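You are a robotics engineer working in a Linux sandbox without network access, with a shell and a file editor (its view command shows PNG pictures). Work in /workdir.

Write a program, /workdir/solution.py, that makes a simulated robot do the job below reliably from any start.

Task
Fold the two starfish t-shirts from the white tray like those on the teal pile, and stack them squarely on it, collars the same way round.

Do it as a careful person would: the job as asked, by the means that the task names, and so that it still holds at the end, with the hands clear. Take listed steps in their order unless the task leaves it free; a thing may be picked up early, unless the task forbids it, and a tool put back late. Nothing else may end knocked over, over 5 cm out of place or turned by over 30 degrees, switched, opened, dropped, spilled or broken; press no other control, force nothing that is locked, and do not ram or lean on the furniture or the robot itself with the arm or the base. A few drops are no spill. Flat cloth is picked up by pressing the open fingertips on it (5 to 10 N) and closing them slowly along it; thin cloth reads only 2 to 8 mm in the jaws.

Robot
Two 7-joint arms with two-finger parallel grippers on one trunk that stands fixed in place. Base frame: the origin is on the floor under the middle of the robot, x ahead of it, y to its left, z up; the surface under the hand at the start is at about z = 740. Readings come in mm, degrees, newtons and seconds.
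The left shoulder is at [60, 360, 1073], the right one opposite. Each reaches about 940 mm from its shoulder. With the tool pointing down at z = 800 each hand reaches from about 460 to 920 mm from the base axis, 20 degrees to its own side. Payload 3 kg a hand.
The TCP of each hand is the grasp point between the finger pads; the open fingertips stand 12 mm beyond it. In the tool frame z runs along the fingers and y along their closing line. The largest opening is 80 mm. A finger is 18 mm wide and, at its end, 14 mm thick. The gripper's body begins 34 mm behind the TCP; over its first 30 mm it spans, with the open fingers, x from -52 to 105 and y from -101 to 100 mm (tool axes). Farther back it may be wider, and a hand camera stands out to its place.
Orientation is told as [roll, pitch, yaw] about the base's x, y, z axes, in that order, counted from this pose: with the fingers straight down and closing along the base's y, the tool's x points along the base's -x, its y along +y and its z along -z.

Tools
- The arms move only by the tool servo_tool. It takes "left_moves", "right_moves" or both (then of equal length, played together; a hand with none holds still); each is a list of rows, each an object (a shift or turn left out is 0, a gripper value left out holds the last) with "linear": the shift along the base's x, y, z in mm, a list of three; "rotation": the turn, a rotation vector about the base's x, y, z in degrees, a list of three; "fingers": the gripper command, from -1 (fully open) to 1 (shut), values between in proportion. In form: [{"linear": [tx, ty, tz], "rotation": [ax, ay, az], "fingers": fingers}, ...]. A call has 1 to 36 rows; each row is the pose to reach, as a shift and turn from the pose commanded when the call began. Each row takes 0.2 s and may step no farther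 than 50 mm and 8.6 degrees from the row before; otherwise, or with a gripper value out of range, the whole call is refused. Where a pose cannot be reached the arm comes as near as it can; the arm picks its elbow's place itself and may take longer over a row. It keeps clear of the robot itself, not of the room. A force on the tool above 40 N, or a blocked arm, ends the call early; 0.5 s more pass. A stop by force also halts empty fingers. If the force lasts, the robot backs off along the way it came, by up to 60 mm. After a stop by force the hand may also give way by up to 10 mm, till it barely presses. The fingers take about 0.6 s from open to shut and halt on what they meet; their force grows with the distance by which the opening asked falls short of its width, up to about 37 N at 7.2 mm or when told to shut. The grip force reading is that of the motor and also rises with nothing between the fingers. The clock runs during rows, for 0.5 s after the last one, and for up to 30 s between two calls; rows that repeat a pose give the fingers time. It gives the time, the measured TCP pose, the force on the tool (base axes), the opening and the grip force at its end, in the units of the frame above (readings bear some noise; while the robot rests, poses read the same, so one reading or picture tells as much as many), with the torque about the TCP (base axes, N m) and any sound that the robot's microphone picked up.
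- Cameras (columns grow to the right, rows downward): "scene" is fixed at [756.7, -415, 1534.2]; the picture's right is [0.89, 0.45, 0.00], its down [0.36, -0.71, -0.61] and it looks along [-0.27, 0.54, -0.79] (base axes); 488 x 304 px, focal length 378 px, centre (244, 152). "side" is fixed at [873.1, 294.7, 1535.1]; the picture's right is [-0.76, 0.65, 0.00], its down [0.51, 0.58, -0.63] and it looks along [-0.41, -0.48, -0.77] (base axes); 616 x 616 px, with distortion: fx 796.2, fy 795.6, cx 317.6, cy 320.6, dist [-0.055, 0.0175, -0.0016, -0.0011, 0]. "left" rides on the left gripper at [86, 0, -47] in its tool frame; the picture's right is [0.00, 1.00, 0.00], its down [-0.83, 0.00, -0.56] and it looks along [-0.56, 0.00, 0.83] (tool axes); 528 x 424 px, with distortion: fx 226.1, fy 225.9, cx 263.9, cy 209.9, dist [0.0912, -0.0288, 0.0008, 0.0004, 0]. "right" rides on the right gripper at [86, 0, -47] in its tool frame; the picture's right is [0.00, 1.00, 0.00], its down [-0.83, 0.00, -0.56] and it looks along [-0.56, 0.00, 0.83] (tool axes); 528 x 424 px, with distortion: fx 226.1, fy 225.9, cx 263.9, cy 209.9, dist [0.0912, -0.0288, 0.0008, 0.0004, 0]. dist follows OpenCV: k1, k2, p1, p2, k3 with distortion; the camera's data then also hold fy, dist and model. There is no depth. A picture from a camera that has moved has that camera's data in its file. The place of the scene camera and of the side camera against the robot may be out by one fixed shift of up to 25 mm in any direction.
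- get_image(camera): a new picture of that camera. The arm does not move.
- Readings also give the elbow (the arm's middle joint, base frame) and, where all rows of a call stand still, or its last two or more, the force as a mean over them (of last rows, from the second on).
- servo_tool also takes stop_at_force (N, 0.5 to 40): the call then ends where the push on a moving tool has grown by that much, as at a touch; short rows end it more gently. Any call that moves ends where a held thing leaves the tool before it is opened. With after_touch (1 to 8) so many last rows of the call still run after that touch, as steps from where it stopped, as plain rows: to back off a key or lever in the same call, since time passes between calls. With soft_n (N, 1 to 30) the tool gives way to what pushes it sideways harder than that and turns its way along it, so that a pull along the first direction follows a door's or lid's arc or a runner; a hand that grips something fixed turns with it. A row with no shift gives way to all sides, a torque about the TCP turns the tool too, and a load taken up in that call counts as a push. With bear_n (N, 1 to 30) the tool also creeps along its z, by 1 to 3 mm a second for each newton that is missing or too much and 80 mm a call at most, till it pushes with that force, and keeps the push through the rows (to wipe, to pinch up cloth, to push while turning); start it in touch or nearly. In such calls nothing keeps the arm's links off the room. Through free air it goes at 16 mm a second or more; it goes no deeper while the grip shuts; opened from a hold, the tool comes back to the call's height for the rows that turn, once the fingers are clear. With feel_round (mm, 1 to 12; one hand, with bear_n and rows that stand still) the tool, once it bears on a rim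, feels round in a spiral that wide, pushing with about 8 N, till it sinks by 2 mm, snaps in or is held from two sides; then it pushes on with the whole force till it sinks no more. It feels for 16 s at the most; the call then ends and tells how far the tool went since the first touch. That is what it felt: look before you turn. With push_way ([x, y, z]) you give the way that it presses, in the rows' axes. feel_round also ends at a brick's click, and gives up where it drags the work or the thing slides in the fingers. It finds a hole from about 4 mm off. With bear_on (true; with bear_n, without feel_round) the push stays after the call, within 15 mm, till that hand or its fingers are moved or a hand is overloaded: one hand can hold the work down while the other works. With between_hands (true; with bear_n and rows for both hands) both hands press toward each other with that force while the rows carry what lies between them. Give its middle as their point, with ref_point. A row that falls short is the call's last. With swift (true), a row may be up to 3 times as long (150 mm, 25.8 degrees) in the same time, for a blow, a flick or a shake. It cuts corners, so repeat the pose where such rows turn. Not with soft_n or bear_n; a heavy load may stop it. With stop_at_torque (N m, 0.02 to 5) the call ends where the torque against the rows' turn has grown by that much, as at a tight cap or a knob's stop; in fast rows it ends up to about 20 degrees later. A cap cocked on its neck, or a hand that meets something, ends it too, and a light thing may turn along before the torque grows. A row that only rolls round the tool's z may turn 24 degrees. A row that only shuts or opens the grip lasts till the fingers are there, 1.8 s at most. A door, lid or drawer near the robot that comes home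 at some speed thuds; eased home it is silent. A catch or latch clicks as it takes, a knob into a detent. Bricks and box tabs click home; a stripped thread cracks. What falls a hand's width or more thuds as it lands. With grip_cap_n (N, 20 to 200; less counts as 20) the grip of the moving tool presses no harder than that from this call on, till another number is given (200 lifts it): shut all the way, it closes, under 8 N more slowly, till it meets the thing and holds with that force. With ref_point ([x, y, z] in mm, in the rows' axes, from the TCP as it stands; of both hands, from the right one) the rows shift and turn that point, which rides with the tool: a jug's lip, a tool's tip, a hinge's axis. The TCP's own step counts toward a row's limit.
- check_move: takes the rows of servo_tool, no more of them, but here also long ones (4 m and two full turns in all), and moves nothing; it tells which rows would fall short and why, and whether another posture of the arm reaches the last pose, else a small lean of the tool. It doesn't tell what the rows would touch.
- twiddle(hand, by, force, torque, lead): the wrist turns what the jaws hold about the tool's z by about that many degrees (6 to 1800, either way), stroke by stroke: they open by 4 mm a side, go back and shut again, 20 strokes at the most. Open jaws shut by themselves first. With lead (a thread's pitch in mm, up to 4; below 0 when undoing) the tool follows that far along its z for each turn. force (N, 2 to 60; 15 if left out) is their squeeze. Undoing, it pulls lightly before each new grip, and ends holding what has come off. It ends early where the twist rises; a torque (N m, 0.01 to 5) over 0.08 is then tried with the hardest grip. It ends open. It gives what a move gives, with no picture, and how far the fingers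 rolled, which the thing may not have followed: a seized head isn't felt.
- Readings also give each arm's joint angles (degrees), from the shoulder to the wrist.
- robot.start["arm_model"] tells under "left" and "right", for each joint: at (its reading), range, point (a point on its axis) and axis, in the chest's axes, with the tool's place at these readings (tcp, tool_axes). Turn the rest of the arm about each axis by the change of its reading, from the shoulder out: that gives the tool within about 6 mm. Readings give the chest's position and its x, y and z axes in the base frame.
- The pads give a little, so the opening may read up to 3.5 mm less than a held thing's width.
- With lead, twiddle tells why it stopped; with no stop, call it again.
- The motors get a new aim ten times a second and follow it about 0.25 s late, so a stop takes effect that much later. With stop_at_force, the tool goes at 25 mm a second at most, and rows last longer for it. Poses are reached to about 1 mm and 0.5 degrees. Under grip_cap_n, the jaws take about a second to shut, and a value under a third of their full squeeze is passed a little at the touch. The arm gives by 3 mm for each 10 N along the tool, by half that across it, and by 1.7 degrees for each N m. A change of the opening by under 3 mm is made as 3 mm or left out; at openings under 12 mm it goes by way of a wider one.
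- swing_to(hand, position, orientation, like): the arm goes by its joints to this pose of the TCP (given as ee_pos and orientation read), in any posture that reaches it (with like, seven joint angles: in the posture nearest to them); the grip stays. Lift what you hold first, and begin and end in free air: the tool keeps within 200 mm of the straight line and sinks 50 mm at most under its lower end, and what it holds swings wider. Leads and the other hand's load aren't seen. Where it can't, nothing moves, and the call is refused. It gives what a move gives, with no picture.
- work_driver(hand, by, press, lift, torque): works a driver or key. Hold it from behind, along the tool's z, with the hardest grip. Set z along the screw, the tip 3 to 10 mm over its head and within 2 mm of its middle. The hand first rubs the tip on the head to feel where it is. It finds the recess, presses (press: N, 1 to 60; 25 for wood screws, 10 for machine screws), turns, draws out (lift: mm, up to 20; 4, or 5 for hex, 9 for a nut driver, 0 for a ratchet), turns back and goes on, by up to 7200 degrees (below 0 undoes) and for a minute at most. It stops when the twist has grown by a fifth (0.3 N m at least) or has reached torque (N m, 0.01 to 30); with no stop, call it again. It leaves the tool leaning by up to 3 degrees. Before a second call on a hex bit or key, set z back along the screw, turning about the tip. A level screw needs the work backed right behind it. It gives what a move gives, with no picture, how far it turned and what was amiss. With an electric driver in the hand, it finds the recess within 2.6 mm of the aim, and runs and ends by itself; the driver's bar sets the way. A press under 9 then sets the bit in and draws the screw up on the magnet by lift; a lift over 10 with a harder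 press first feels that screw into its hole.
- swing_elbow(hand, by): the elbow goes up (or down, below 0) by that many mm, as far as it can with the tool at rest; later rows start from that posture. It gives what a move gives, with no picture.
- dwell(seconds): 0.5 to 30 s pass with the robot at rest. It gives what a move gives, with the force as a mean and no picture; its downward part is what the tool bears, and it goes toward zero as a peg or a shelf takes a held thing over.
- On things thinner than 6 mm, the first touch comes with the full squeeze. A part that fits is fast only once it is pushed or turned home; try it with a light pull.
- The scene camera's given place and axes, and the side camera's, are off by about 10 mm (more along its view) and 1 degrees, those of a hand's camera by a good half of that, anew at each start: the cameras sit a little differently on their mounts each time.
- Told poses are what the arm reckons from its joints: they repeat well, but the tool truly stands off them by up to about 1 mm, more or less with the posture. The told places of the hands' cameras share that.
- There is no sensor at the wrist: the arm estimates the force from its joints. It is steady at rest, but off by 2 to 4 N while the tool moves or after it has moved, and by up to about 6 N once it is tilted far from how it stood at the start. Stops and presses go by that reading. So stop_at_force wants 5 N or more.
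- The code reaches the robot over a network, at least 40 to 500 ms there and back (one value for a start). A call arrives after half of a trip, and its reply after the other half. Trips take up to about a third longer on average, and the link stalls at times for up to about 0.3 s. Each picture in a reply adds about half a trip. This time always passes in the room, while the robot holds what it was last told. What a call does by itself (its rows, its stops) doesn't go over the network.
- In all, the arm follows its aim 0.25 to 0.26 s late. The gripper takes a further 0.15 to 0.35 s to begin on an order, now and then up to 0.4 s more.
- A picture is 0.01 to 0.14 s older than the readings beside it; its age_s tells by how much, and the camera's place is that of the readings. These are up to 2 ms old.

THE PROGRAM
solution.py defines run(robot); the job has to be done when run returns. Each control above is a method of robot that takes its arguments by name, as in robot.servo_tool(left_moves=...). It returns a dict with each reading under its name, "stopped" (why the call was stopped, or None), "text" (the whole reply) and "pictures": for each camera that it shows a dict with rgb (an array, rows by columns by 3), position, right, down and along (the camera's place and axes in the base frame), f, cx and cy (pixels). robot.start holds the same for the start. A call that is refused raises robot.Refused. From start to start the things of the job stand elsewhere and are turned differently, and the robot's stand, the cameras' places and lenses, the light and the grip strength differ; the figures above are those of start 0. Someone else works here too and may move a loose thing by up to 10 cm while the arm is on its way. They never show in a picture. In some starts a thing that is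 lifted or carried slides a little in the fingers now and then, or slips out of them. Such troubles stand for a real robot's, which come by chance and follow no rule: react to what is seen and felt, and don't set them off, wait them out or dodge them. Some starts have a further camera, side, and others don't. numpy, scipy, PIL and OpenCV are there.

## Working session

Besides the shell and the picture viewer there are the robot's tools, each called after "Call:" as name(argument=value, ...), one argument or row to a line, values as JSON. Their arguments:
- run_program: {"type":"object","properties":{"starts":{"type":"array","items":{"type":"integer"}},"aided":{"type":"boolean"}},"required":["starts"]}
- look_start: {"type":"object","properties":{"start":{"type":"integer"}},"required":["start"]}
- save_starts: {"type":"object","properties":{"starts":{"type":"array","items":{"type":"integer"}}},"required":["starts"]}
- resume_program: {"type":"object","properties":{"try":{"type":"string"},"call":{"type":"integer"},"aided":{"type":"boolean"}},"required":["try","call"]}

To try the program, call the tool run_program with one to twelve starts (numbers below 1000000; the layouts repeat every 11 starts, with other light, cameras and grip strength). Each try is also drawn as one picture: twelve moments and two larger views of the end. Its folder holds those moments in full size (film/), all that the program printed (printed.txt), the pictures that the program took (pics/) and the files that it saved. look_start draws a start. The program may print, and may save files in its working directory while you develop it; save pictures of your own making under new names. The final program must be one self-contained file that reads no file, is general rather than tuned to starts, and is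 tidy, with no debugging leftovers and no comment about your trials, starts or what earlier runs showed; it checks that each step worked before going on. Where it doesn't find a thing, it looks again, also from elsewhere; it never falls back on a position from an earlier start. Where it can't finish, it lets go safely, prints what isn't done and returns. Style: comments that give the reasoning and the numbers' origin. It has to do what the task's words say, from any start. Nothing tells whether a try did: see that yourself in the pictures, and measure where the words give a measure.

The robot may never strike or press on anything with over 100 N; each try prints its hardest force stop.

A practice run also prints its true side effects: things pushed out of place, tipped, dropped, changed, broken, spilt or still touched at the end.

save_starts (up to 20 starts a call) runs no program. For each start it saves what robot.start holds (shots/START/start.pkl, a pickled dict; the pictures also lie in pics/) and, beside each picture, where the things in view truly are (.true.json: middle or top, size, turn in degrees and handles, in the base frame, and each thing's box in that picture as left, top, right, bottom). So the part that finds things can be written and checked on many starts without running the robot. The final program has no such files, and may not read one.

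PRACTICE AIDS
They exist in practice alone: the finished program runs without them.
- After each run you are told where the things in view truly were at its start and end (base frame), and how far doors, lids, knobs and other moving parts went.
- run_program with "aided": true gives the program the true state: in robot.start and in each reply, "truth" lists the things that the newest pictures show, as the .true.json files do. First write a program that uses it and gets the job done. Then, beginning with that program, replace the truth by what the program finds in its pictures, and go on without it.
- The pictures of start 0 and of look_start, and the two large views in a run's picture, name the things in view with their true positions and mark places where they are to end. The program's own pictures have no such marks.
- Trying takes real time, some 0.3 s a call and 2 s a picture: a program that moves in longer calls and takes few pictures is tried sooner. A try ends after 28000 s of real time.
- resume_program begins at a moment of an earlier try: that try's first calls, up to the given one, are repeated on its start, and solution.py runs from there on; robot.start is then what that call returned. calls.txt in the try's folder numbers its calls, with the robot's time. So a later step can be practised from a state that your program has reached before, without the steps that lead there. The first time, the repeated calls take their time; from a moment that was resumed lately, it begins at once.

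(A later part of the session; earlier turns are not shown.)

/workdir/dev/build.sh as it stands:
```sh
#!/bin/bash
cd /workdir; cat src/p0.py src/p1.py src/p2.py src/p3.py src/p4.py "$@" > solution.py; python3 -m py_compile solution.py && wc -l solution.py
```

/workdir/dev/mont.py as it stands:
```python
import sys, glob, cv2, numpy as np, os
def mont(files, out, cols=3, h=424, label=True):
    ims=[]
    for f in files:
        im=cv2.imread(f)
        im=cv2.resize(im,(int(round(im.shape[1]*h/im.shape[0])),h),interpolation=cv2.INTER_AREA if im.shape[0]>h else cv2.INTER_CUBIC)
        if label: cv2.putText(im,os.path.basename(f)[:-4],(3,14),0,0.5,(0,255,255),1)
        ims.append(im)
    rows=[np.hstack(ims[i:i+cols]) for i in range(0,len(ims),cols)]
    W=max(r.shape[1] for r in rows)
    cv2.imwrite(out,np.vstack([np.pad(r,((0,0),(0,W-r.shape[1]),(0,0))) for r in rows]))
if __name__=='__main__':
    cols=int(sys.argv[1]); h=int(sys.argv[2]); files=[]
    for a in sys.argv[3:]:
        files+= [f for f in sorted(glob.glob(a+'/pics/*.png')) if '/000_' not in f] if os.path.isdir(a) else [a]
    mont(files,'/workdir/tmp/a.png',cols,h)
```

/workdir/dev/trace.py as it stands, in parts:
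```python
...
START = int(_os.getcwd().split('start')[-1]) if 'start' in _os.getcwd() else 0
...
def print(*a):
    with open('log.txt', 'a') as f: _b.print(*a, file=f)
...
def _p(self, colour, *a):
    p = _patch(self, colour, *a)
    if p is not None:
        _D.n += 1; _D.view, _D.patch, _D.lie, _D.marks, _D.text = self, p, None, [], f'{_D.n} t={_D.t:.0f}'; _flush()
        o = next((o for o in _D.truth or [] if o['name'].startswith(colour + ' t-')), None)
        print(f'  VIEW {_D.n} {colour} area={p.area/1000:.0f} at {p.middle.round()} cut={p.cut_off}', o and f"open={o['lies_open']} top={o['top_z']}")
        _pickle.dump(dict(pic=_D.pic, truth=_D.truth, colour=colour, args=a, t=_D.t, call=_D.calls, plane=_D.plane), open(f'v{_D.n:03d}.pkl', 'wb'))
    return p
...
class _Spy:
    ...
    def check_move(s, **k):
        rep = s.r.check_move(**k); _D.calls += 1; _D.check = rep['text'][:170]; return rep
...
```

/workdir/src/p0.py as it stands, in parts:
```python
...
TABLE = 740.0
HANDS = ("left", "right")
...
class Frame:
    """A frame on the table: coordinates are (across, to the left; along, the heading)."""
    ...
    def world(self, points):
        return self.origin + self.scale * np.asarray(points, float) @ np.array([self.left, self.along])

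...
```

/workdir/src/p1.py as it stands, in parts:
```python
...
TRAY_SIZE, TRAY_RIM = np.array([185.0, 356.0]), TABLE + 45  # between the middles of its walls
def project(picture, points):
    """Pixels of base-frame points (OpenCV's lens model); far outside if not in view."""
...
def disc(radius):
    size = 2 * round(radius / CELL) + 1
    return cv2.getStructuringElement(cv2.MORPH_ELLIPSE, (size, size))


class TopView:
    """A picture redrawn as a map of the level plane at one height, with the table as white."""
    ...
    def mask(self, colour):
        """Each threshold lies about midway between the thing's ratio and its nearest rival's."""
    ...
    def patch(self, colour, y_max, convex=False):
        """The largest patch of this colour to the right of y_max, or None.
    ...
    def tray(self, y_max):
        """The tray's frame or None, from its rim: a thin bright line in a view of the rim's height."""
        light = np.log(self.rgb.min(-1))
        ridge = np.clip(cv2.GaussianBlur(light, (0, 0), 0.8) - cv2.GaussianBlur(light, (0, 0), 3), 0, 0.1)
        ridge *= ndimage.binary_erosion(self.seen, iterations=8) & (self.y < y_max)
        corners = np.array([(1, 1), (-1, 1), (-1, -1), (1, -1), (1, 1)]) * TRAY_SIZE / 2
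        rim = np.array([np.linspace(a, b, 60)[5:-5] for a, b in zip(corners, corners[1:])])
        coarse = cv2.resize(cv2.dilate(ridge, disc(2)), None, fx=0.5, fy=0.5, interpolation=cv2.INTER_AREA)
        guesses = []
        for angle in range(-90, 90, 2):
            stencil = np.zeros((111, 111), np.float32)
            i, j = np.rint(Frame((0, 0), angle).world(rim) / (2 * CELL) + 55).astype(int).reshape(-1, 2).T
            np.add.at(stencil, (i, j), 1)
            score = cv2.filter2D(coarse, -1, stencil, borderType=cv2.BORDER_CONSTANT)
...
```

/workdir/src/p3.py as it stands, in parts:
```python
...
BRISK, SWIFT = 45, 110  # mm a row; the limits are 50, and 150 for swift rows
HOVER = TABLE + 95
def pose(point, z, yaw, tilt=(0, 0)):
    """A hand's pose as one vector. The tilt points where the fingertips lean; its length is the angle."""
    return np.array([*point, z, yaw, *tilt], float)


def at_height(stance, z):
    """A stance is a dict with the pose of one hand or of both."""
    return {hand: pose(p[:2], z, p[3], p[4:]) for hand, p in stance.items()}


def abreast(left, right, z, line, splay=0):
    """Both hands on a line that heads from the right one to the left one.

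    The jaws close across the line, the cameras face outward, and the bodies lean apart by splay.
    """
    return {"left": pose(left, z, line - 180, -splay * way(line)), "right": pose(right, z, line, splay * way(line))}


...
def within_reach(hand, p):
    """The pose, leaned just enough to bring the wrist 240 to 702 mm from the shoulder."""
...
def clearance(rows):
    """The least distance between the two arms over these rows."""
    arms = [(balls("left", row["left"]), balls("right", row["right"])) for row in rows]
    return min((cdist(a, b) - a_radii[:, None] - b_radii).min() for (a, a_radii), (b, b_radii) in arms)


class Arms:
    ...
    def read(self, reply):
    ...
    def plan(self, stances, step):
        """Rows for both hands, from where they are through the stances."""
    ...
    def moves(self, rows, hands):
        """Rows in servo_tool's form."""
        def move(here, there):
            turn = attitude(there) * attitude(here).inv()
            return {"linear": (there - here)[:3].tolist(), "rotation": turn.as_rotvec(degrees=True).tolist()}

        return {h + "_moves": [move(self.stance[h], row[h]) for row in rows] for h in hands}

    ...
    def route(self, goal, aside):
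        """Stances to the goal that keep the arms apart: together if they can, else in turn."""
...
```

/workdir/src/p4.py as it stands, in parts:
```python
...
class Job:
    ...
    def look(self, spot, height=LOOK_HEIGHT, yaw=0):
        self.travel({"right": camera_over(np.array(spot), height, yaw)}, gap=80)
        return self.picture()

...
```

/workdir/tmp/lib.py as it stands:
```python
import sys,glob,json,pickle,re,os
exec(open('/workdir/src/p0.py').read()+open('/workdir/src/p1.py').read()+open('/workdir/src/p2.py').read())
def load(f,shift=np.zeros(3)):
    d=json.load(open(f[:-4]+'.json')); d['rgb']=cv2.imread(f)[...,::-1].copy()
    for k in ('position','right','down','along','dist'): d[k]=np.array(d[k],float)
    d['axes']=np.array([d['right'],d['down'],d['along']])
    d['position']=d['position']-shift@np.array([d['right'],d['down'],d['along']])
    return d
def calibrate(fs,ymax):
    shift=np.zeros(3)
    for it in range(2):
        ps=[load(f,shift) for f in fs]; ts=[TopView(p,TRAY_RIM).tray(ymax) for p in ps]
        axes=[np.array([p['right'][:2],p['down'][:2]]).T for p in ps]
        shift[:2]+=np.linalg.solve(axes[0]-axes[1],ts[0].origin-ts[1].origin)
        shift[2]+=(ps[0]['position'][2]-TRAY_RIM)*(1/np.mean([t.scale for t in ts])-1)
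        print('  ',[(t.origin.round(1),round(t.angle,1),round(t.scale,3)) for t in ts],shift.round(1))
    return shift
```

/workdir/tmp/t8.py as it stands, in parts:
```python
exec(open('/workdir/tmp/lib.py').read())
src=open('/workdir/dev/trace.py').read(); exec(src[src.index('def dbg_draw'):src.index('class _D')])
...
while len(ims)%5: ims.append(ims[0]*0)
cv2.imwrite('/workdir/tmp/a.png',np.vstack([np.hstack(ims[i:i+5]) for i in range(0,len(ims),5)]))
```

```bash
cd /workdir; cat > tmp/zoom.py <<'E'
import sys,pickle
exec(open('/workdir/tmp/lib.py').read())
def topimg(f,cell=1.0,half=250,z=745,cx=None):
    d=pickle.load(open(f,'rb')); pic=d['pic']
    p=TopView(pic,z).patch(d['colour'],*d['args'])
    c=p.middle
    x,y=np.meshgrid(np.arange(c[0]+half*0.9,c[0]-half*0.9,-cell),np.arange(c[1]+half,c[1]-half,-cell),indexing='ij')
    px=project(pic,np.stack([x,y,np.full_like(x,z)],-1))
    im=cv2.remap(pic['rgb'],px,None,cv2.INTER_CUBIC)[...,::-1].copy()
    im=np.clip(im.astype(float)*(150/np.median(im[:20])),0,255).astype(np.uint8)
    o=next((o for o in d['truth'] or [] if o['name'].startswith(d['colour']+' t-')),None)
    cv2.putText(im,f.split('/')[-2][-7:]+' '+f[-7:-4]+(f" open={o['lies_open']} top={o['top_z']}" if o else ''),(3,14),0,.45,(0,255,255),1)
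    return im
if __name__=='__main__':
    cols=int(sys.argv[1]); cell=float(sys.argv[2])
    ims=[topimg(f.replace('.png','.pkl'),cell) for f in sys.argv[3:]]
    ims+= [np.zeros_like(ims[0])]*(-len(ims)%cols)
    h=min(i.shape[0] for i in ims); w=min(i.shape[1] for i in ims)
    cv2.imwrite('/workdir/tmp/a.png',np.vstack([np.hstack([i[:h,:w] for i in ims[k:k+cols]]) for k in range(0,len(ims),cols)]))
E
python3 tmp/zoom.py 5 1.3 $(cut -d' ' -f15-34 tmp/S.txt)
```

```text
(no output)
```

View /workdir/tmp/a.png

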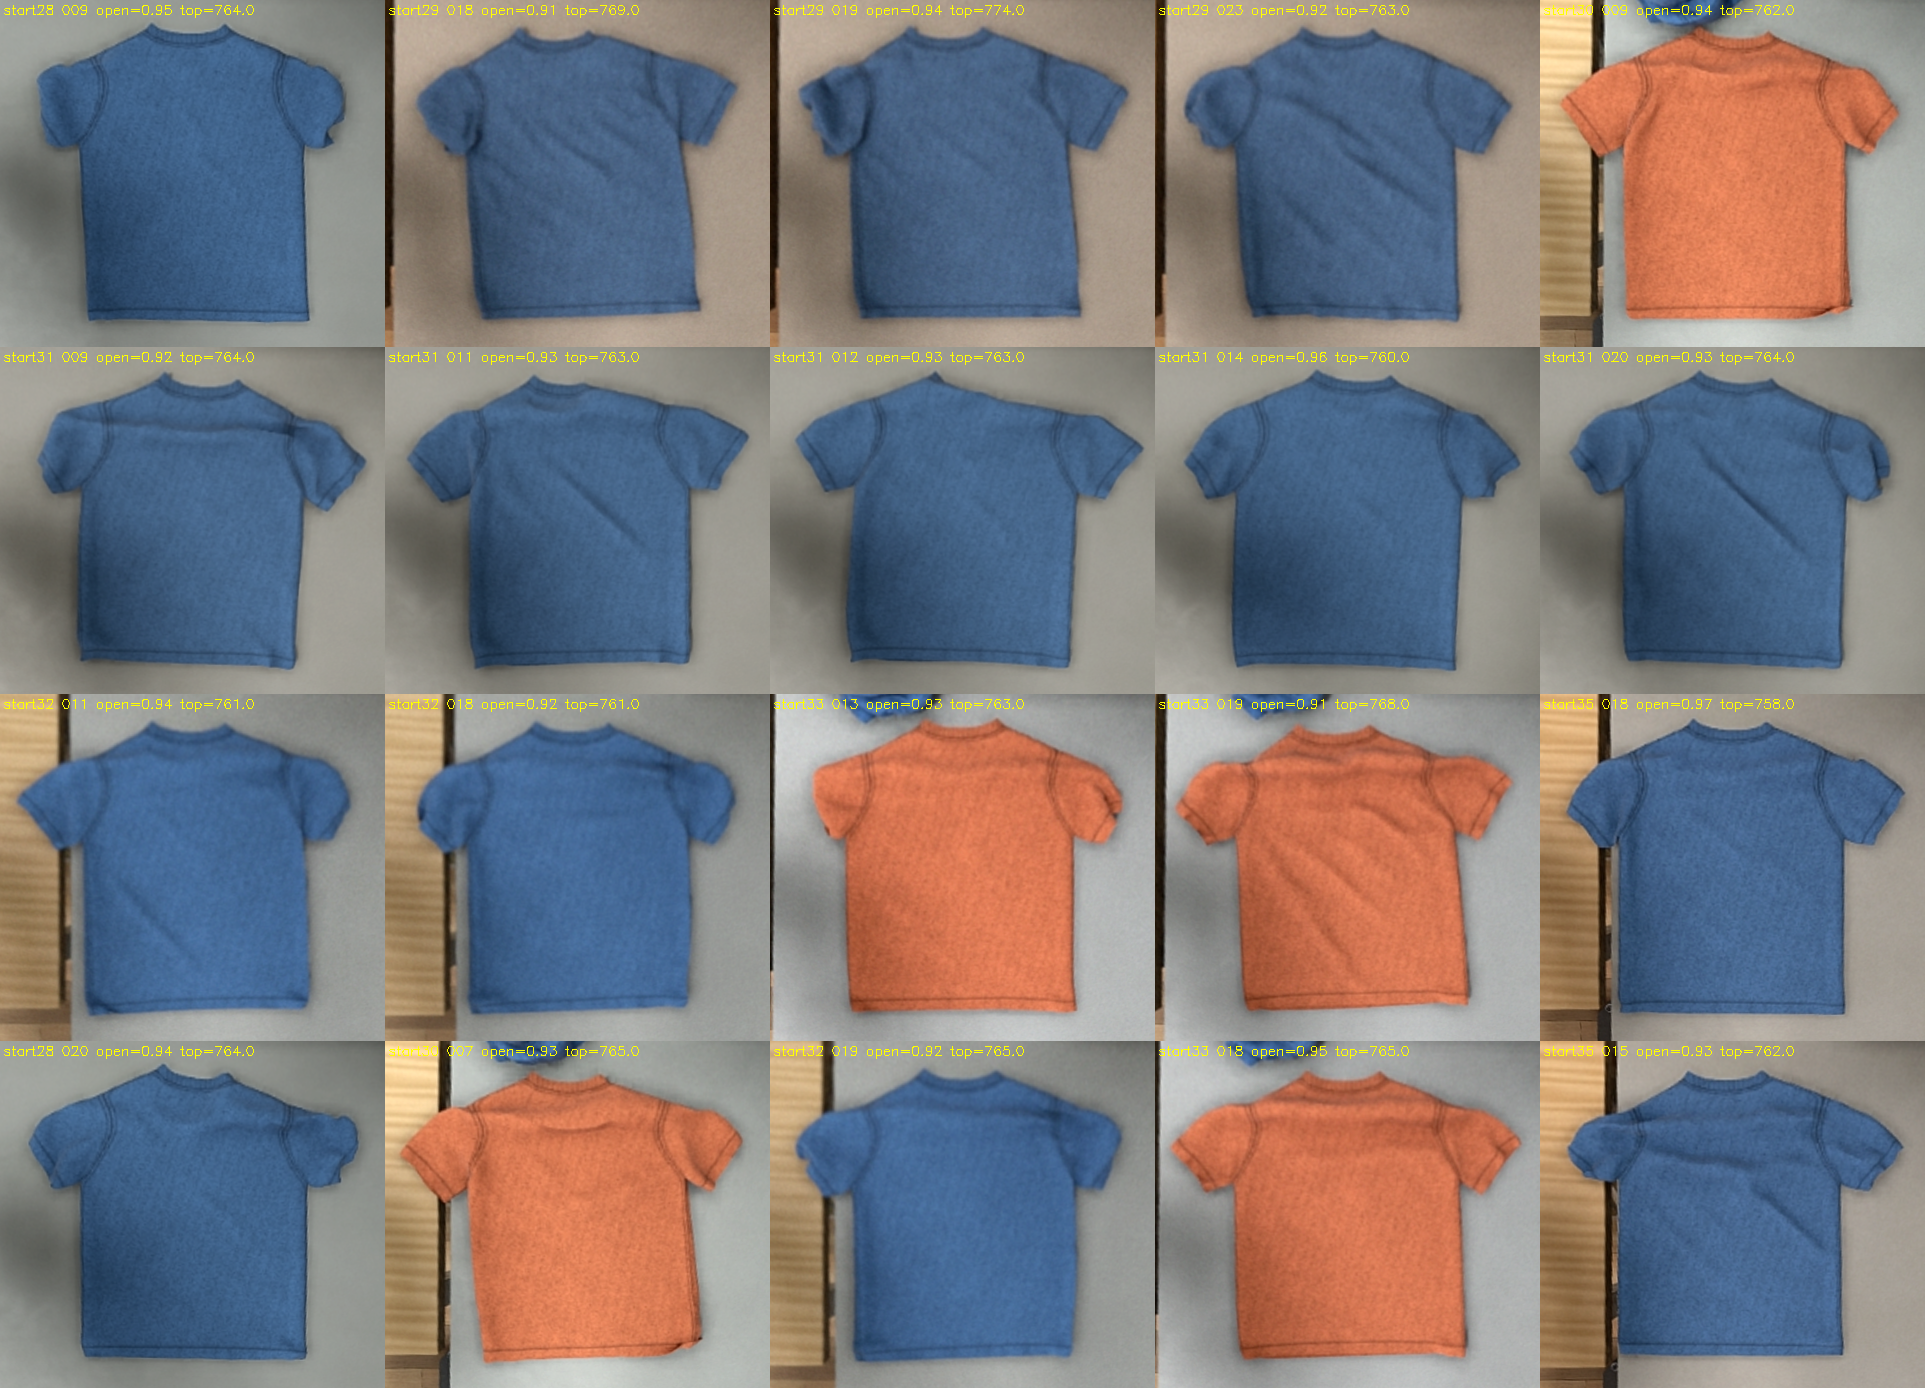

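```bash
cd /workdir; ls runs/020_start37/pics | head -20; for s in 30 32 35; do echo == $s; grep -B6 -A1 -m1 "passed its limit" runs/020_start$s/log.txt | cut -c1-210; done; echo == 36; grep -B12 -A3 -m1 "fell short" runs/020_start36/log.txt | cut -c1-230; python3 dev/mont.py 2 424 $(ls runs/020_start37/pics/*right.png | sed -n 2,5p)
```

```text
000_left.json
000_left.png
000_right.json
000_right.png
000_scene.json
000_scene.png
000_side.json
000_side.png
002_right.json
002_right.png
004_right.json
004_right.png
007_right.json
007_right.png
009_right.json
009_right.png
014_right.json
014_right.png
016_right.json
016_right.png
== 30
  CAN True 83 
171 hang_and_lay/pinch_and_follow n= 6 t=352.7 dt=3.3 real=2 |l [320, -92, 836] F=[-2, 2, 1] g=30.0 |r [320, -342, 835] F=[0, 0, 1] g=30.2
172 _pi/pinch                    n= 2 t=353.7 dt=1.0 real=5 |l [320, -93, 760] F=[0, 0, 1] g=30.0 |r [321, -342, 761] F=[0, -1, 19] g=29.7
173 _pi/pinch                    n= 5 t=360.1 dt=6.4 real=132 |l [321, -93, 755] F=[-1, 0, 7] g=4.2 |r [320, -342, 757] F=[0, -1, 7] g=0.0
Setback: the right hand is empty
174 _do/let_go                   n= 1 t=361.8 dt=1.7 real=35 |l [320, -93, 755] F=[-1, 0, 2] g=40.0 |r [320, -341, 762] F=[1, 0, 4] g=35.8
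     >> ['stops so far: 1, the hardest at 40 N', 'stopped in row 1 (right hand): the force on the tool passed its limit at 40 N (the readings are from after the stop); the commanded pose is now the measured one
While letting go: stopped in row 1 (right hand): the force on the tool passed its limit at 40 N (the readings are from after the stop); the commanded pose is now the measured one
== 32
  LIE ov=0.936 s=0.98 up=False at [ 488. -177.] ang=1 fold=0,400 {'shoulder': (2, 2), 'hem': (2, 2), 'sleeve': (0, 0)}
RESULT ('hem-hem', 'near', 118, 'concave', 6, 18) view=12 area=109 ov=0.936 s=0.978 off=[-22.  -7.] ang=1 up=False [2, 4, 33, 10, 3, 29]
TRY (('hem', 1), ('hem', -1))
  CAN True 79 
130 hang_and_lay/pinch_and_follow n= 7 t=287.0 dt=4.2 real=2 |l [297, -61, 835] F=[0, -2, 2] g=30.0 |r [302, -306, 834] F=[0, 1, 0] g=30.2
131 _pi/pinch                    n= 2 t=288.5 dt=1.5 real=5 |l [298, -62, 760] F=[0, -2, -1] g=30.0 |r [303, -308, 763] F=[0, 1, 4] g=27.2
     >> ['stops so far: 1, the hardest at 40 N', 'stopped in row 2 (right hand): the force on the tool passed its limit at 40 N (the readings are from after the stop); the commanded pose is now the measured one
Setback: stopped in row 2 (right hand): the force on the tool passed its limit at 40 N (the readings are from after the stop); the commanded pose is now the measured one
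== 35
  LIE ov=0.952 s=0.98 up=False at [ 492. -212.] ang=-1 fold=1,178 {'shoulder': (2, 2), 'hem': (2, 2), 'sleeve': (0, 0)}
RESULT ('hem-hem', 'far', 122, 'concave', 6, 0) view=8 area=111 ov=0.930 s=0.985 off=[-18.   6.] ang=-1 up=False [7, 6, 35, 3, 5, 22]
TRY (('hem', 1), ('hem', -1))
  CAN True 90 
 83 hang_and_lay/pinch_and_follow n= 6 t=176.3 dt=4.2 real=2 |l [307, -71, 835] F=[0, 2, 2] g=29.6 |r [301, -328, 835] F=[-1, 1, 0] g=29.6
 84 _pi/pinch                    n= 2 t=177.7 dt=1.4 real=6 |l [306, -72, 761] F=[2, 0, 2] g=29.6 |r [302, -331, 764] F=[-1, 0, 4] g=29.2
     >> ['stops so far: 1, the hardest at 40 N', 'stopped in row 2 (right hand): the force on the tool passed its limit at 40 N (the readings are from after the stop); the commanded pose is now the measured one
Setback: stopped in row 2 (right hand): the force on the tool passed its limit at 40 N (the readings are from after the stop); the commanded pose is now the measured one
== 36
208 hang_and_lay/stretch_and_lay n=15 t=447.3 dt=2.4 real=20 |l [312, 14, 1155] F=[-1, -4, 0] g=2.0 |r [223, -231, 1156] F=[0, 4, 0] g=4.2
209 hang_and_lay/stretch_and_lay n=17 t=451.4 dt=4.1 real=56 |l [744, -146, 765] F=[-2, -2, 1] g=2.0 |r [658, -386, 766] F=[-1, 2, 0] g=4.2
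210 stretch_and_lay/put_down     n= 1 t=452.6 dt=1.2 real=21 |l [746, -145, 766] F=[0, 0, 5] g=29.7 |r [657, -386, 765] F=[1, 1, 0] g=30.2
211 stretch_and_lay/put_down     n= 2 t=453.9 dt=1.3 real=16 |l [745, -145, 845] F=[0, -1, 1] g=30.0 |r [657, -386, 845] F=[1, 0, 0] g=30.2
212 _do/find                     n= 5 t=456.4 dt=2.5 real=12 |l [410, 110, 975] F=[0, 1, 0] g=30.0 |r [573, -220, 1144] F=[0, 0, 0] g=79.5
  VIEW 20 orange area=98 at [ 575. -214.] cut=False open=0.84 top=774.0
  LIE ov=0.909 s=0.96 up=True at [ 561. -232.] ang=-117 fold=112,144 {'shoulder': (2, 0), 'hem': (2, 2), 'sleeve': (0, 0)}
RESULT ('hem-sleeve', 'near', 118, 'concave', 6, 0) view=20 area=98 ov=0.879 s=0.944 off=[55. -7.] ang=-119 up=True [8, 16, 35, 27, 18, 17]
TRY (('hem', -1), ('hem', 1))
  CAN True 21 
215 hang_and_lay/pinch_and_follow n= 8 t=462.1 dt=5.7 real=4 |l [512, -12, 849] F=[1, 1, -1] g=30.0 |r [738, -122, 842] F=[-1, 0, 0] g=29.7
     >> ['left hand out of reach, approached as far as the arm can: row 8 (row 8: the arm would meet the other arm; short by 24.0 mm and 2.0 degrees)', 'right hand out of reach, approached as far as the arm can: row 8 (row 8: the 
Setback: a hand fell short of its aim
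216 _do/let_go                   n= 1 t=464.2 dt=2.1 real=2 |l [512, -12, 849] F=[1, 1, -1] g=39.8 |r [739, -122, 844] F=[-1, 1, 0] g=39.8
217 _do/let_go                   n= 2 t=465.2 dt=1.0 real=2 |l [511, -12, 852] F=[2, 1, 0] g=39.8 |r [739, -122, 876] F=[-1, 0, 0] g=39.8
     >> ['left hand out of reach, approached as far as the arm can: row 1 (row 1: the arm would meet the other arm; short by 28.0 mm and 0.0 degrees)']
```

View /workdir/tmp/a.png

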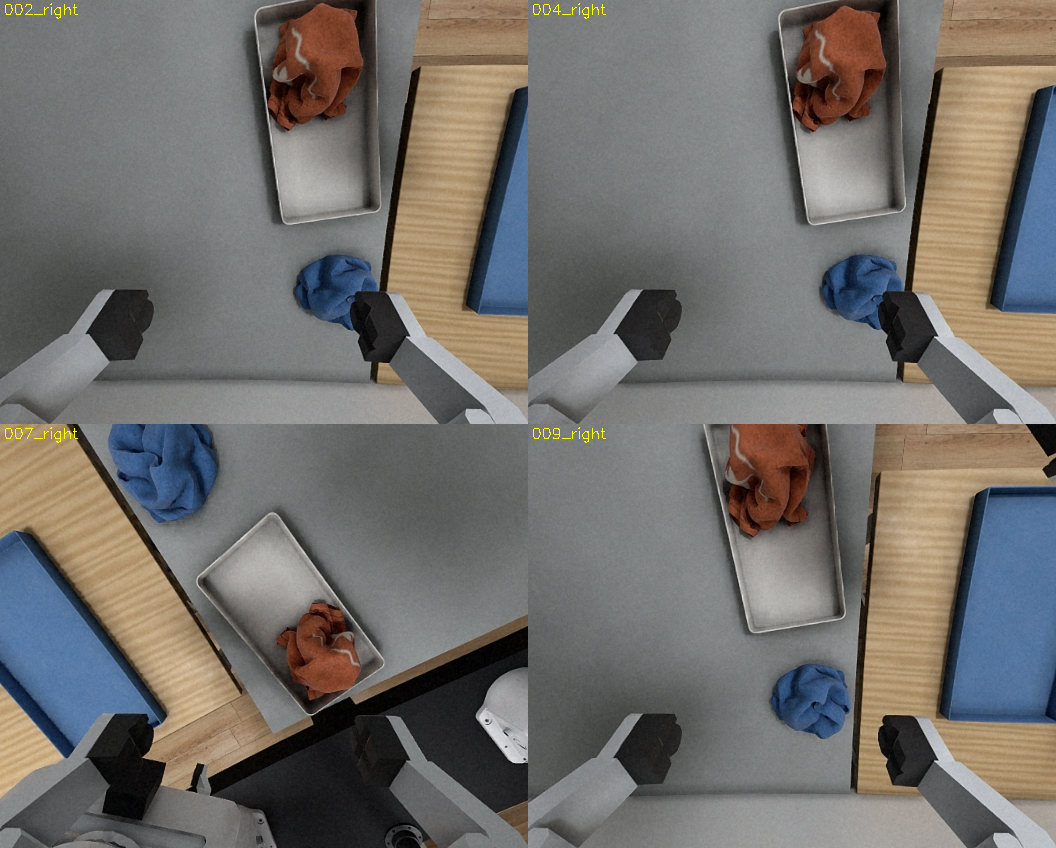

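```bash
cd /workdir; cat > tmp/t20.py <<'E'
exec(open('/workdir/tmp/lib.py').read()+open('/workdir/src/p3.py').read())
for p in [(303,-308),(320,-342),(340,-340),(360,-340),(380,-340)]:
    print(p, within_reach('right',pose(p,755,90))[4:].round(1))
ims=[]
for f in ['004','009','007']:
    v=TopView(load(f'runs/020_start37/pics/{f}_right.png'),TRAY_RIM)
    light=np.log(v.rgb.min(-1))
    ridge=np.clip(cv2.GaussianBlur(light,(0,0),0.8)-cv2.GaussianBlur(light,(0,0),3),0,0.1)
    ridge*=ndimage.binary_erosion(v.seen,iterations=8)
    ims.append((ridge[:350,520:850]*2550).astype(np.uint8))
cv2.imwrite('tmp/a.png',cv2.resize(np.hstack(ims),None,fx=1.6,fy=1.6))
E
python3 tmp/t20.py
```

```text
(303, -308) [-15.6  -3.3]
(320, -342) [-13.   -0.9]
(340, -340) [-7.  -0.5]
(360, -340) [-1.  -0.1]
(380, -340) [0. 0.]
```

View /workdir/tmp/a.png

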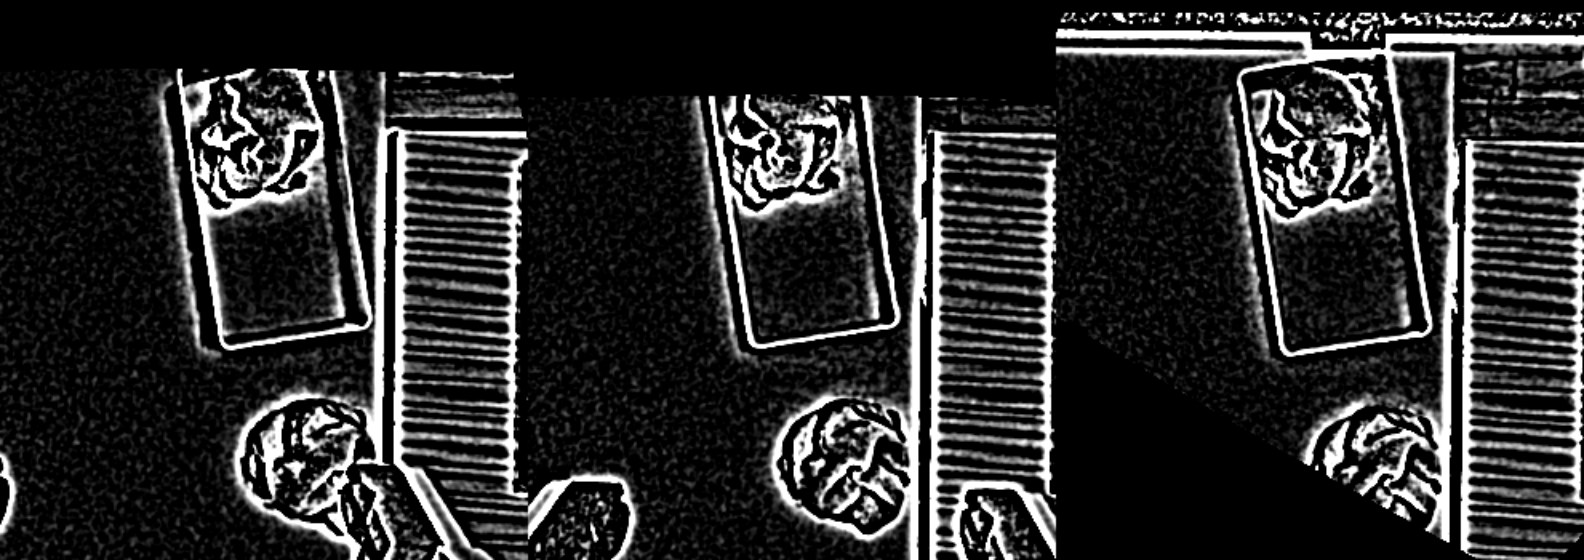

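```bash
cd /workdir; python3 - <<'E'
s=open('src/p1.py').read()
s=s.replace("""        ridge *= ndimage.binary_erosion(self.seen, iterations=8) & (self.y < y_max)
""","""        cloth = cv2.dilate((self.mask("blue") | self.mask("orange")).astype(np.uint8), disc(8)) > 0
        ridge *= ndimage.binary_erosion(self.seen, iterations=8) & (self.y < y_max) & ~cloth & ~self.mask("wood")
""")
open('src/p1.py','w').write(s)
E
cat > tmp/t21.py <<'E'
exec(open('/workdir/tmp/lib.py').read())
from multiprocessing import Pool
EDGE={0:50,5:50,7:50,1:0,10:0,2:-50,3:-50,8:-50,4:150,6:150,9:150}
def f(d):
    s=int(d.split('start')[-1]); out=[]
    for p in sorted(glob.glob(d+'/pics/*_right.png'))[1:8]:
        pic=load(p); t=TopView(pic,TRAY_RIM).tray(EDGE[s%11]+100)
        out.append('None' if t is None else f"{t.origin[0]:.0f},{t.origin[1]:.0f},{t.angle:.0f},{t.scale:.3f}")
    return d[5:]+' '+' | '.join(out)
with Pool(8) as P:
    for l in P.map(f,sorted(glob.glob('runs/020_*')+glob.glob('runs/019_*'))): print(l)
E
python3 tmp/t21.py; nproc
```

```text
019_start0 
019_start1 
019_start10 
019_start11 
019_start2 
019_start3 
019_start4 
019_start5 
019_start6 
019_start7 
019_start8 
019_start9 
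020_start26 447,-15,9,1.014 | 447,-15,9,1.014 | 443,-16,9,1.019 | 446,-16,9,1.011 | 448,-15,9,1.011 | 447,-15,9,1.015 | 446,-18,9,1.015
020_start27 470,-142,21,0.967 | 471,-145,20,0.966 | 463,-155,20,0.965 | 469,-143,21,0.965 | 470,-146,20,0.964 | 470,-145,20,0.965 | 884,-422,-90,0.966
020_start28 436,-61,-10,1.017 | 437,-61,-9,1.016 | 450,-52,-9,1.020 | 436,-63,-9,1.020 | 437,-63,-9,1.014 | 437,-61,-9,1.014 | 879,-336,-91,1.020
020_start29 484,-102,-5,0.966 | 484,-105,-5,0.965 | 484,-104,-5,0.965 | 483,-102,-5,0.964 | 484,-105,-5,0.966 | 484,-105,-5,0.965 | 884,-417,-90,0.974
020_start30 454,-285,13,1.005 | 454,-287,12,1.004 | 461,-305,12,1.006 | 454,-285,12,1.005 | 454,-284,12,1.003 | 454,-285,12,1.004 | 879,-514,-90,1.000
020_start31 459,1,-7,1.041 | 460,0,-7,1.035 | 462,7,-7,1.040 | 460,-4,-7,1.040 | 459,0,-7,1.041 | 458,0,-7,1.042 | 889,-334,-91,1.045
020_start32 459,-187,4,0.989 | 458,-188,4,0.990 | 456,-187,4,0.992 | 457,-188,4,0.993 | 459,-188,4,0.990 | 458,-188,4,0.989 | 887,-472,-90,1.000
020_start33 441,-193,-12,1.001 | 441,-193,-12,1.000 | 460,-197,-12,0.998 | 441,-195,-12,1.000 | 442,-194,-12,0.998 | 442,-194,-12,0.998 | 876,-425,-91,0.994
020_start34 491,-187,-12,1.003 | 491,-188,-12,1.003 | 473,-187,-12,1.003 | 491,-189,-12,1.005 | 492,-188,-12,1.004 | 491,-188,-12,1.002 | 895,-476,-90,1.021
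020_start35 467,-303,13,1.011 | 467,-302,13,1.009 | 481,-303,13,1.008 | 467,-302,13,1.007 | 467,-303,13,1.009 | 467,-302,13,1.009 | 880,-520,-91,1.008
020_start36 463,-254,-10,1.014 | 462,-254,-10,1.012 | 470,-245,-10,1.011 | 462,-254,-10,1.011 | 462,-254,-10,1.011 | 462,-254,-10,1.012 | 880,-529,-90,1.016
020_start37 443,-18,9,1.008 | 443,-17,9,1.008 | 451,-13,9,1.012 | 443,-18,9,1.005 | 443,-18,9,1.009 | 443,-18,9,1.009 | 451,-13,9,1.011
2
```

```bash
cd /workdir; grep -E "LIE|TRY|CAN|RESULT" runs/020_start34/log.txt | cut -c1-200 | sed -n 8,40p; echo; grep -E "LIE|TRY|CAN|RESULT" runs/020_start27/log.txt | cut -c1-200 | sed -n 3,24p;  echo; grep -E "LIE|TRY|CAN|RESULT" runs/020_start32/log.txt | cut -c1-200 | sed -n 3,22p
```

```text
  CAN True 18 
  LIE ov=0.911 s=0.96 up=True at [ 475. -188.] ang=73 fold=259,172 {'shoulder': (2, 2), 'hem': (1, 0), 'sleeve': (2, 2)}
RESULT ('hem-hem', 'far', 122, 'straight', 24, 0) view=9 area=96 ov=0.874 s=0.940 off=[-38.  -8.] ang=72 up=True [10, 8, 4, 3, 41, 12]
TRY (('shoulder', -1), ('shoulder', 1))
TRY (('shoulder', 1), ('shoulder', -1))
  CAN True 14 
  LIE ov=0.967 s=0.97 up=True at [ 550. -161.] ang=-1 fold=0,170 {'shoulder': (2, 2), 'hem': (2, 2), 'sleeve': (0, 2)}
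RESULT ('shoulder-shoulder', 'far', 122, 'concave', 6, 18) view=10 area=108 ov=0.937 s=0.966 off=[40.  9.] ang=-1 up=True [5, 7, 46, 3, 9, 7]
TRY (('shoulder', -1), ('shoulder', 1))
TRY (('hem', -1), ('hem', 1))
TRY (('sleeve', -1), ('hem', -1))
TRY (('hem', -1), ('sleeve', -1))
  CAN True 18 
  LIE ov=0.917 s=0.97 up=False at [ 554. -131.] ang=-90 fold=0,400 {'shoulder': (2, 2), 'hem': (0, 0), 'sleeve': (2, 2)}
RESULT ('hem-sleeve', 'far', 122, 'straight', 24, 0) view=11 area=110 ov=0.917 s=0.968 off=[44. 39.] ang=-90 up=False [4, 19, 9, 11, 17, 9]
TRY (('shoulder', 1), ('shoulder', -1))
TRY (('shoulder', -1), ('shoulder', 1))
  CAN False -23 
  CAN True 13 
  LIE ov=0.953 s=0.98 up=True at [ 555. -183.] ang=0 fold=356,174 {'shoulder': (2, 2), 'hem': (2, 2), 'sleeve': (0, 2)}
RESULT ('shoulder-shoulder', 'far', 122, 'convex', 6, 18) view=12 area=111 ov=0.933 s=0.982 off=[ 45. -14.] ang=-0 up=True [11, 4, 35, 5, 16, 1]
TRY (('shoulder', -1), ('shoulder', 1))
TRY (('hem', -1), ('hem', 1))
TRY (('sleeve', -1), ('hem', -1))
TRY (('hem', -1), ('sleeve', -1))
  CAN True 25 
  LIE ov=0.954 s=0.99 up=False at [ 540. -137.] ang=-88 fold=0,400 {'shoulder': (2, 2), 'hem': (2, 2), 'sleeve': (2, 2)}
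RESULT ('hem-sleeve', 'far', 122, 'concave', 24, 0) view=13 area=115 ov=0.954 s=0.991 off=[30. 33.] ang=-88 up=False [4, 9, 4, 11, 5, 10]
  LIE ov=0.888 s=0.93 up=False at [ 731. -190.] ang=174 fold=260,-24 {'shoulder': (0, 0), 'hem': (0, 2), 'sleeve': (0, 1)}
RESULT ('shake', 'convex', 24, 18) view=15 area=58 ov=0.620 s=0.887 off=[108. -17.] ang=-139 up=False [15, 139, 14, 40, 15, 42]
TRY (('sleeve', -1), ('hem', -1))
  CAN True 36 
  LIE ov=0.913 s=0.96 up=False at [ 594. -147.] ang=74 fold=90,124 {'shoulder': (0, 0), 'hem': (2, 2), 'sleeve': (2, 0)}

  LIE ov=0.919 s=0.96 up=False at [ 611. -169.] ang=150 fold=235,61 {'shoulder': (2, 2), 'hem': (1, 0), 'sleeve': (2, 0)}
RESULT ('shake', 'straight', 24, 0) view=5 area=75 ov=0.673 s=0.942 off=[93. 38.] ang=146 up=False [12, 15, 16, 8, 164, 11]
TRY (('shoulder', 1), ('shoulder', -1))
TRY (('shoulder', -1), ('shoulder', 1))
  CAN True 92 
  LIE ov=0.943 s=0.94 up=True at [ 536. -215.] ang=6 fold=0,400 {'shoulder': (2, 2), 'hem': (2, 2), 'sleeve': (0, 2)}
RESULT ('shoulder-shoulder', 'far', 122, 'straight', 24, 0) view=6 area=100 ov=0.944 s=0.934 off=[ 26. -12.] ang=7 up=True [9, 13, 19, 4, 4, 4]
TRY (('shoulder', -1), ('shoulder', 1))
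TRY (('hem', -1), ('hem', 1))
TRY (('sleeve', -1), ('hem', -1))
TRY (('hem', -1), ('sleeve', -1))
  CAN False -1 
  CAN True 38 
  LIE ov=0.948 s=0.96 up=False at [ 573. -179.] ang=-89 fold=0,400 {'shoulder': (2, 2), 'hem': (0, 2), 'sleeve': (2, 2)}
RESULT ('hem-sleeve', 'far', 122, 'concave', 6, 0) view=7 area=107 ov=0.948 s=0.962 off=[64. 22.] ang=-89 up=False [3, 21, 6, 2, 9, 3]
TRY (('shoulder', 1), ('shoulder', -1))
TRY (('sleeve', -1), ('hem', -1))
TRY (('hem', -1), ('sleeve', -1))
  CAN True 123 
  LIE ov=0.915 s=0.95 up=True at [ 564. -203.] ang=-128 fold=0,400 {'shoulder': (2, 2), 'hem': (2, 0), 'sleeve': (2, 2)}
RESULT ('hem-sleeve', 'far', 122, 'convex', 6, 18) view=8 area=103 ov=0.915 s=0.950 off=[54. -0.] ang=-128 up=True [4, 16, 11, 3, 28, 3]
TRY (('shoulder', -1), ('shoulder', 1))

  LIE ov=0.920 s=0.91 up=True at [ 693. -188.] ang=-70 fold=31,7 {'shoulder': (2, 1), 'hem': (1, 2), 'sleeve': (0, 2)}
RESULT ('shake', 'convex', 6, 18) view=5 area=56 ov=0.581 s=0.903 off=[156. -15.] ang=-65 up=True [158, 13, 176, 6, 44, 21]
TRY (('sleeve', -1), ('hem', -1))
TRY (('hem', -1), ('sleeve', -1))
  CAN True 67 
  LIE ov=0.939 s=0.96 up=True at [ 569. -145.] ang=-87 fold=0,400 {'shoulder': (2, 2), 'hem': (2, 2), 'sleeve': (0, 2)}
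RESULT ('hem-sleeve', 'far', 122, 'concave', 6, 0) view=6 area=106 ov=0.939 s=0.958 off=[59. 25.] ang=-87 up=True [3, 3, 19, 7, 8, 2]
TRY (('shoulder', -1), ('shoulder', 1))
  CAN False -37 
  CAN False -3 
  CAN False 18 right hand would fall short: row 10, 11, 12 (row 10: the arm would meet the other arm; short by 5.0 mm and 47.0 degrees; another posture of the arm reaches the last pose)
TRY (('hem', -1), ('hem', 1))
  CAN False -5 
  CAN False 24 right hand would fall short: row 10, 11, 12 (row 10: the arm would meet the other arm; short by 8.0 mm and 70.0 degrees; another posture of the arm reaches the last pose)
  CAN False 40 right hand would fall short: row 10, 11, 12 (row 10: joint 7 at its end (1 is at the shoulder); short by 8.0 mm and 67.0 degrees; another posture of the arm reaches the l
TRY (('sleeve', -1), ('hem', -1))
TRY (('hem', -1), ('sleeve', -1))
  CAN True 76 
  LIE ov=0.939 s=0.97 up=False at [ 577. -126.] ang=-81 fold=0,400 {'shoulder': (2, 2), 'hem': (2, 2), 'sleeve': (0, 2)}
RESULT ('hem-sleeve', 'far', 122, 'straight', 6, 18) view=7 area=108 ov=0.939 s=0.970 off=[68. 44.] ang=-81 up=False [3, 6, 28, 9, 9, 8]
```

```bash
cd /workdir; cat > dev/w4.py <<'E'
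def _path(starts, ends, line, splay, lean, arch, end_height):
    starts, ends = np.array(starts), np.array(ends)
    radii = np.linalg.norm(ends - starts, axis=1) / 2
    def stance(angle):
        t = (1 - np.cos(angle)) / 2
        level = abreast(*(starts + t * (ends - starts)), TABLE + 16 + t * (end_height - 16), line, splay)
        return {h: level[h] + (0, 0, arch * r * np.sin(angle), 0, 0, l) for h, r, l in zip(HANDS, radii, (-lean[0], lean[1]))}
    return [stance(a) for a in np.linspace(0, np.pi, 9)]
def _do(self):
    self.work = np.array([510., -215.]); self.look(self.work)
    cs = [[(525, -215, 0), (525, -235, 0)], [(505, -215, 0), (545, -215, 0)], [(525, -215, -6), (525, -215, 6)], [(525, -195, 0), (525, -165, 0)]][START % 4]
    for cx, cy, a in cs:
        f = Frame((cx, cy), a); f = Frame(f.world((0, -206)), a)
        for side in (-1, 1):
            S = f.world(np.array([(130, 16), (205, 283)]) * (side, 1)); E = f.world(np.array([(48, 16), (-7, 283)]) * (side, 1))
            for splay in (0, 5, 10):
                for lean in ((0, 0), (0, 7), (7, 0), (7, 7)) if side < 0 else ((0, 0),):
                    p = _path(S, E, a + 180, splay, lean, .75, 26)
                    rows = self.arms.plan(self.arms.route(at_height(p[0], HOVER), self.aside) + p, SWIFT)
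                    t = self.robot.check_move(**self.arms.moves(rows, HANDS))['text']
                    print('Q', (cx, cy, a), 'side', side, splay, lean, 'clr', round(clearance(rows)), len(rows), 'tilt', [within_reach(h, p[0][h])[4:].round().tolist() for h in HANDS], t[:130].replace('\n', ' '))
        for splay in (12, 14, 17, 20):
            p = _path(f.world([(64, 352), (-64, 352)]), f.world([(64, 45), (-64, 45)]), a + 90, splay, (0, 0), .6, 36)
            rows = self.arms.plan(self.arms.route(at_height(p[0], HOVER), self.aside) + p, SWIFT)
            t = self.robot.check_move(**self.arms.moves(rows, HANDS))['text']
            print('Q', (cx, cy, a), 'half', splay, 'clr', round(clearance(rows)), len(rows), 'tilt', [within_reach(h, p[0][h])[4:].round().tolist() for h in HANDS], t[:130].replace('\n', ' '))
Job.do = _do
E
dev/build.sh dev/trace.py dev/w4.py
```

```text
1214 solution.py
```

Call:
run_program(
  starts=[0,1,2,3],
  aided=true,
)

```text
start 0: the program ran to its end; ended at 13 s after 40 calls; force stops 0; side effects: none; picture: runs/021_start0/film.png
truly, at the start (base frame, mm): orange t-shirt middle [366.0, -182.0, 780.0], its own corners (two of the hem, then the upper outer ends) [[451.0, -178.0, 751.0], [374.0, -150.0, 746.0], [308.0, -102.0, 747.0], [383.0, -265.0, 751.0]], the middle of its top edge [281.0, -203.0, 755.0], 19% lying open; blue t-shirt middle [805.0, -101.0, 770.0], its own corners (two of the hem, then the upper outer ends) [[844.0, -67.0, 742.0], [849.0, -128.0, 741.0], [840.0, -174.0, 741.0], [767.0, -81.0, 741.0]], the middle of its top edge [834.0, -152.0, 768.0], 20% lying open; t-shirt tray middle [452.0, -193.0, 762.0], turned -102.0 degrees; blue gift tray middle [608.0, 340.0, 755.0], turned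 -90.0 degrees
truly, at the end (base frame, mm): orange t-shirt middle [366.0, -182.0, 780.0], its own corners (two of the hem, then the upper outer ends) [[451.0, -178.0, 751.0], [374.0, -150.0, 746.0], [308.0, -102.0, 747.0], [383.0, -265.0, 751.0]], the middle of its top edge [281.0, -203.0, 755.0], 19% lying open; blue t-shirt middle [805.0, -101.0, 770.0], its own corners (two of the hem, then the upper outer ends) [[844.0, -67.0, 742.0], [849.0, -128.0, 741.0], [840.0, -174.0, 741.0], [767.0, -81.0, 741.0]], the middle of its top edge [834.0, -152.0, 768.0], 20% lying open; blue gift tray middle [608.0, 340.0, 755.0], turned -90.0 degrees; t-shirt tray middle [452.0, -193.0, 762.0], turned -102.0 degrees
end 1.6 75

start 1: the program ran to its end; ended at 6 s after 40 calls; force stops 0; side effects: none; picture: runs/021_start1/film.png
truly, at the start (base frame, mm): orange t-shirt middle [398.0, -178.0, 780.0], its own corners (two of the hem, then the upper outer ends) [[483.0, -175.0, 751.0], [407.0, -145.0, 746.0], [341.0, -97.0, 747.0], [414.0, -261.0, 751.0]], the middle of its top edge [312.0, -197.0, 755.0], 19% lying open; blue t-shirt middle [809.0, -132.0, 770.0], its own corners (two of the hem, then the upper outer ends) [[854.0, -106.0, 742.0], [847.0, -167.0, 741.0], [830.0, -210.0, 741.0], [775.0, -105.0, 741.0]], the middle of its top edge [828.0, -188.0, 768.0], 20% lying open; t-shirt tray middle [484.0, -190.0, 762.0], turned -102.0 degrees; blue gift tray middle [608.0, 290.0, 755.0], turned -90.0 degrees
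truly, at the end (base frame, mm): orange t-shirt middle [398.0, -178.0, 780.0], its own corners (two of the hem, then the upper outer ends) [[483.0, -175.0, 751.0], [407.0, -145.0, 746.0], [341.0, -97.0, 747.0], [414.0, -261.0, 751.0]], the middle of its top edge [312.0, -197.0, 755.0], 19% lying open; blue t-shirt middle [809.0, -132.0, 770.0], its own corners (two of the hem, then the upper outer ends) [[854.0, -106.0, 742.0], [847.0, -167.0, 741.0], [830.0, -210.0, 741.0], [775.0, -105.0, 741.0]], the middle of its top edge [828.0, -188.0, 768.0], 20% lying open; blue gift tray middle [608.0, 290.0, 755.0], turned -90.0 degrees; t-shirt tray middle [484.0, -190.0, 762.0], turned -102.0 degrees
end 2.1 140

start 2: the program ran to its end; ended at 18 s after 40 calls; force stops 0; side effects: none; picture: runs/021_start2/film.png
truly, at the start (base frame, mm): orange t-shirt middle [392.0, -329.0, 780.0], its own corners (two of the hem, then the upper outer ends) [[467.0, -290.0, 751.0], [385.0, -296.0, 746.0], [305.0, -280.0, 747.0], [441.0, -397.0, 751.0]], the middle of its top edge [322.0, -383.0, 755.0], 19% lying open; blue t-shirt middle [827.0, -184.0, 770.0], its own corners (two of the hem, then the upper outer ends) [[877.0, -168.0, 742.0], [857.0, -226.0, 741.0], [830.0, -265.0, 741.0], [800.0, -150.0, 741.0]], the middle of its top edge [833.0, -243.0, 768.0], 20% lying open; t-shirt tray middle [474.0, -303.0, 762.0], turned -77.0 degrees; blue gift tray middle [608.0, 240.0, 755.0], turned -90.0 degrees
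truly, at the end (base frame, mm): orange t-shirt middle [392.0, -329.0, 780.0], its own corners (two of the hem, then the upper outer ends) [[467.0, -290.0, 751.0], [385.0, -296.0, 746.0], [305.0, -280.0, 747.0], [441.0, -397.0, 751.0]], the middle of its top edge [322.0, -383.0, 755.0], 19% lying open; blue t-shirt middle [827.0, -184.0, 770.0], its own corners (two of the hem, then the upper outer ends) [[877.0, -168.0, 742.0], [857.0, -226.0, 741.0], [830.0, -265.0, 741.0], [800.0, -150.0, 741.0]], the middle of its top edge [833.0, -243.0, 768.0], 20% lying open; blue gift tray middle [608.0, 240.0, 755.0], turned -90.0 degrees; t-shirt tray middle [474.0, -303.0, 762.0], turned -77.0 degrees
end 2.2 92

start 3: the program ran to its end; ended at 15 s after 40 calls; force stops 0; side effects: none; picture: runs/021_start3/film.png
truly, at the start (base frame, mm): orange t-shirt middle [383.0, -241.0, 780.0], its own corners (two of the hem, then the upper outer ends) [[467.0, -236.0, 751.0], [390.0, -208.0, 746.0], [323.0, -162.0, 746.0], [401.0, -324.0, 751.0]], the middle of its top edge [297.0, -264.0, 755.0], 19% lying open; blue t-shirt middle [818.0, -176.0, 770.0], its own corners (two of the hem, then the upper outer ends) [[870.0, -172.0, 742.0], [837.0, -224.0, 741.0], [802.0, -255.0, 741.0], [799.0, -136.0, 741.0]], the middle of its top edge [810.0, -234.0, 768.0], 20% lying open; t-shirt tray middle [469.0, -250.0, 762.0], turned -101.0 degrees; blue gift tray middle [608.0, 240.0, 755.0], turned -90.0 degrees
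truly, at the end (base frame, mm): orange t-shirt middle [383.0, -241.0, 780.0], its own corners (two of the hem, then the upper outer ends) [[467.0, -236.0, 751.0], [390.0, -208.0, 746.0], [323.0, -162.0, 746.0], [401.0, -324.0, 751.0]], the middle of its top edge [297.0, -264.0, 755.0], 19% lying open; blue t-shirt middle [818.0, -176.0, 770.0], its own corners (two of the hem, then the upper outer ends) [[870.0, -172.0, 742.0], [837.0, -224.0, 741.0], [802.0, -255.0, 741.0], [799.0, -136.0, 741.0]], the middle of its top edge [810.0, -234.0, 768.0], 20% lying open; blue gift tray middle [608.0, 240.0, 755.0], turned -90.0 degrees; t-shirt tray middle [469.0, -250.0, 762.0], turned -101.0 degrees
end 1.5 79
```

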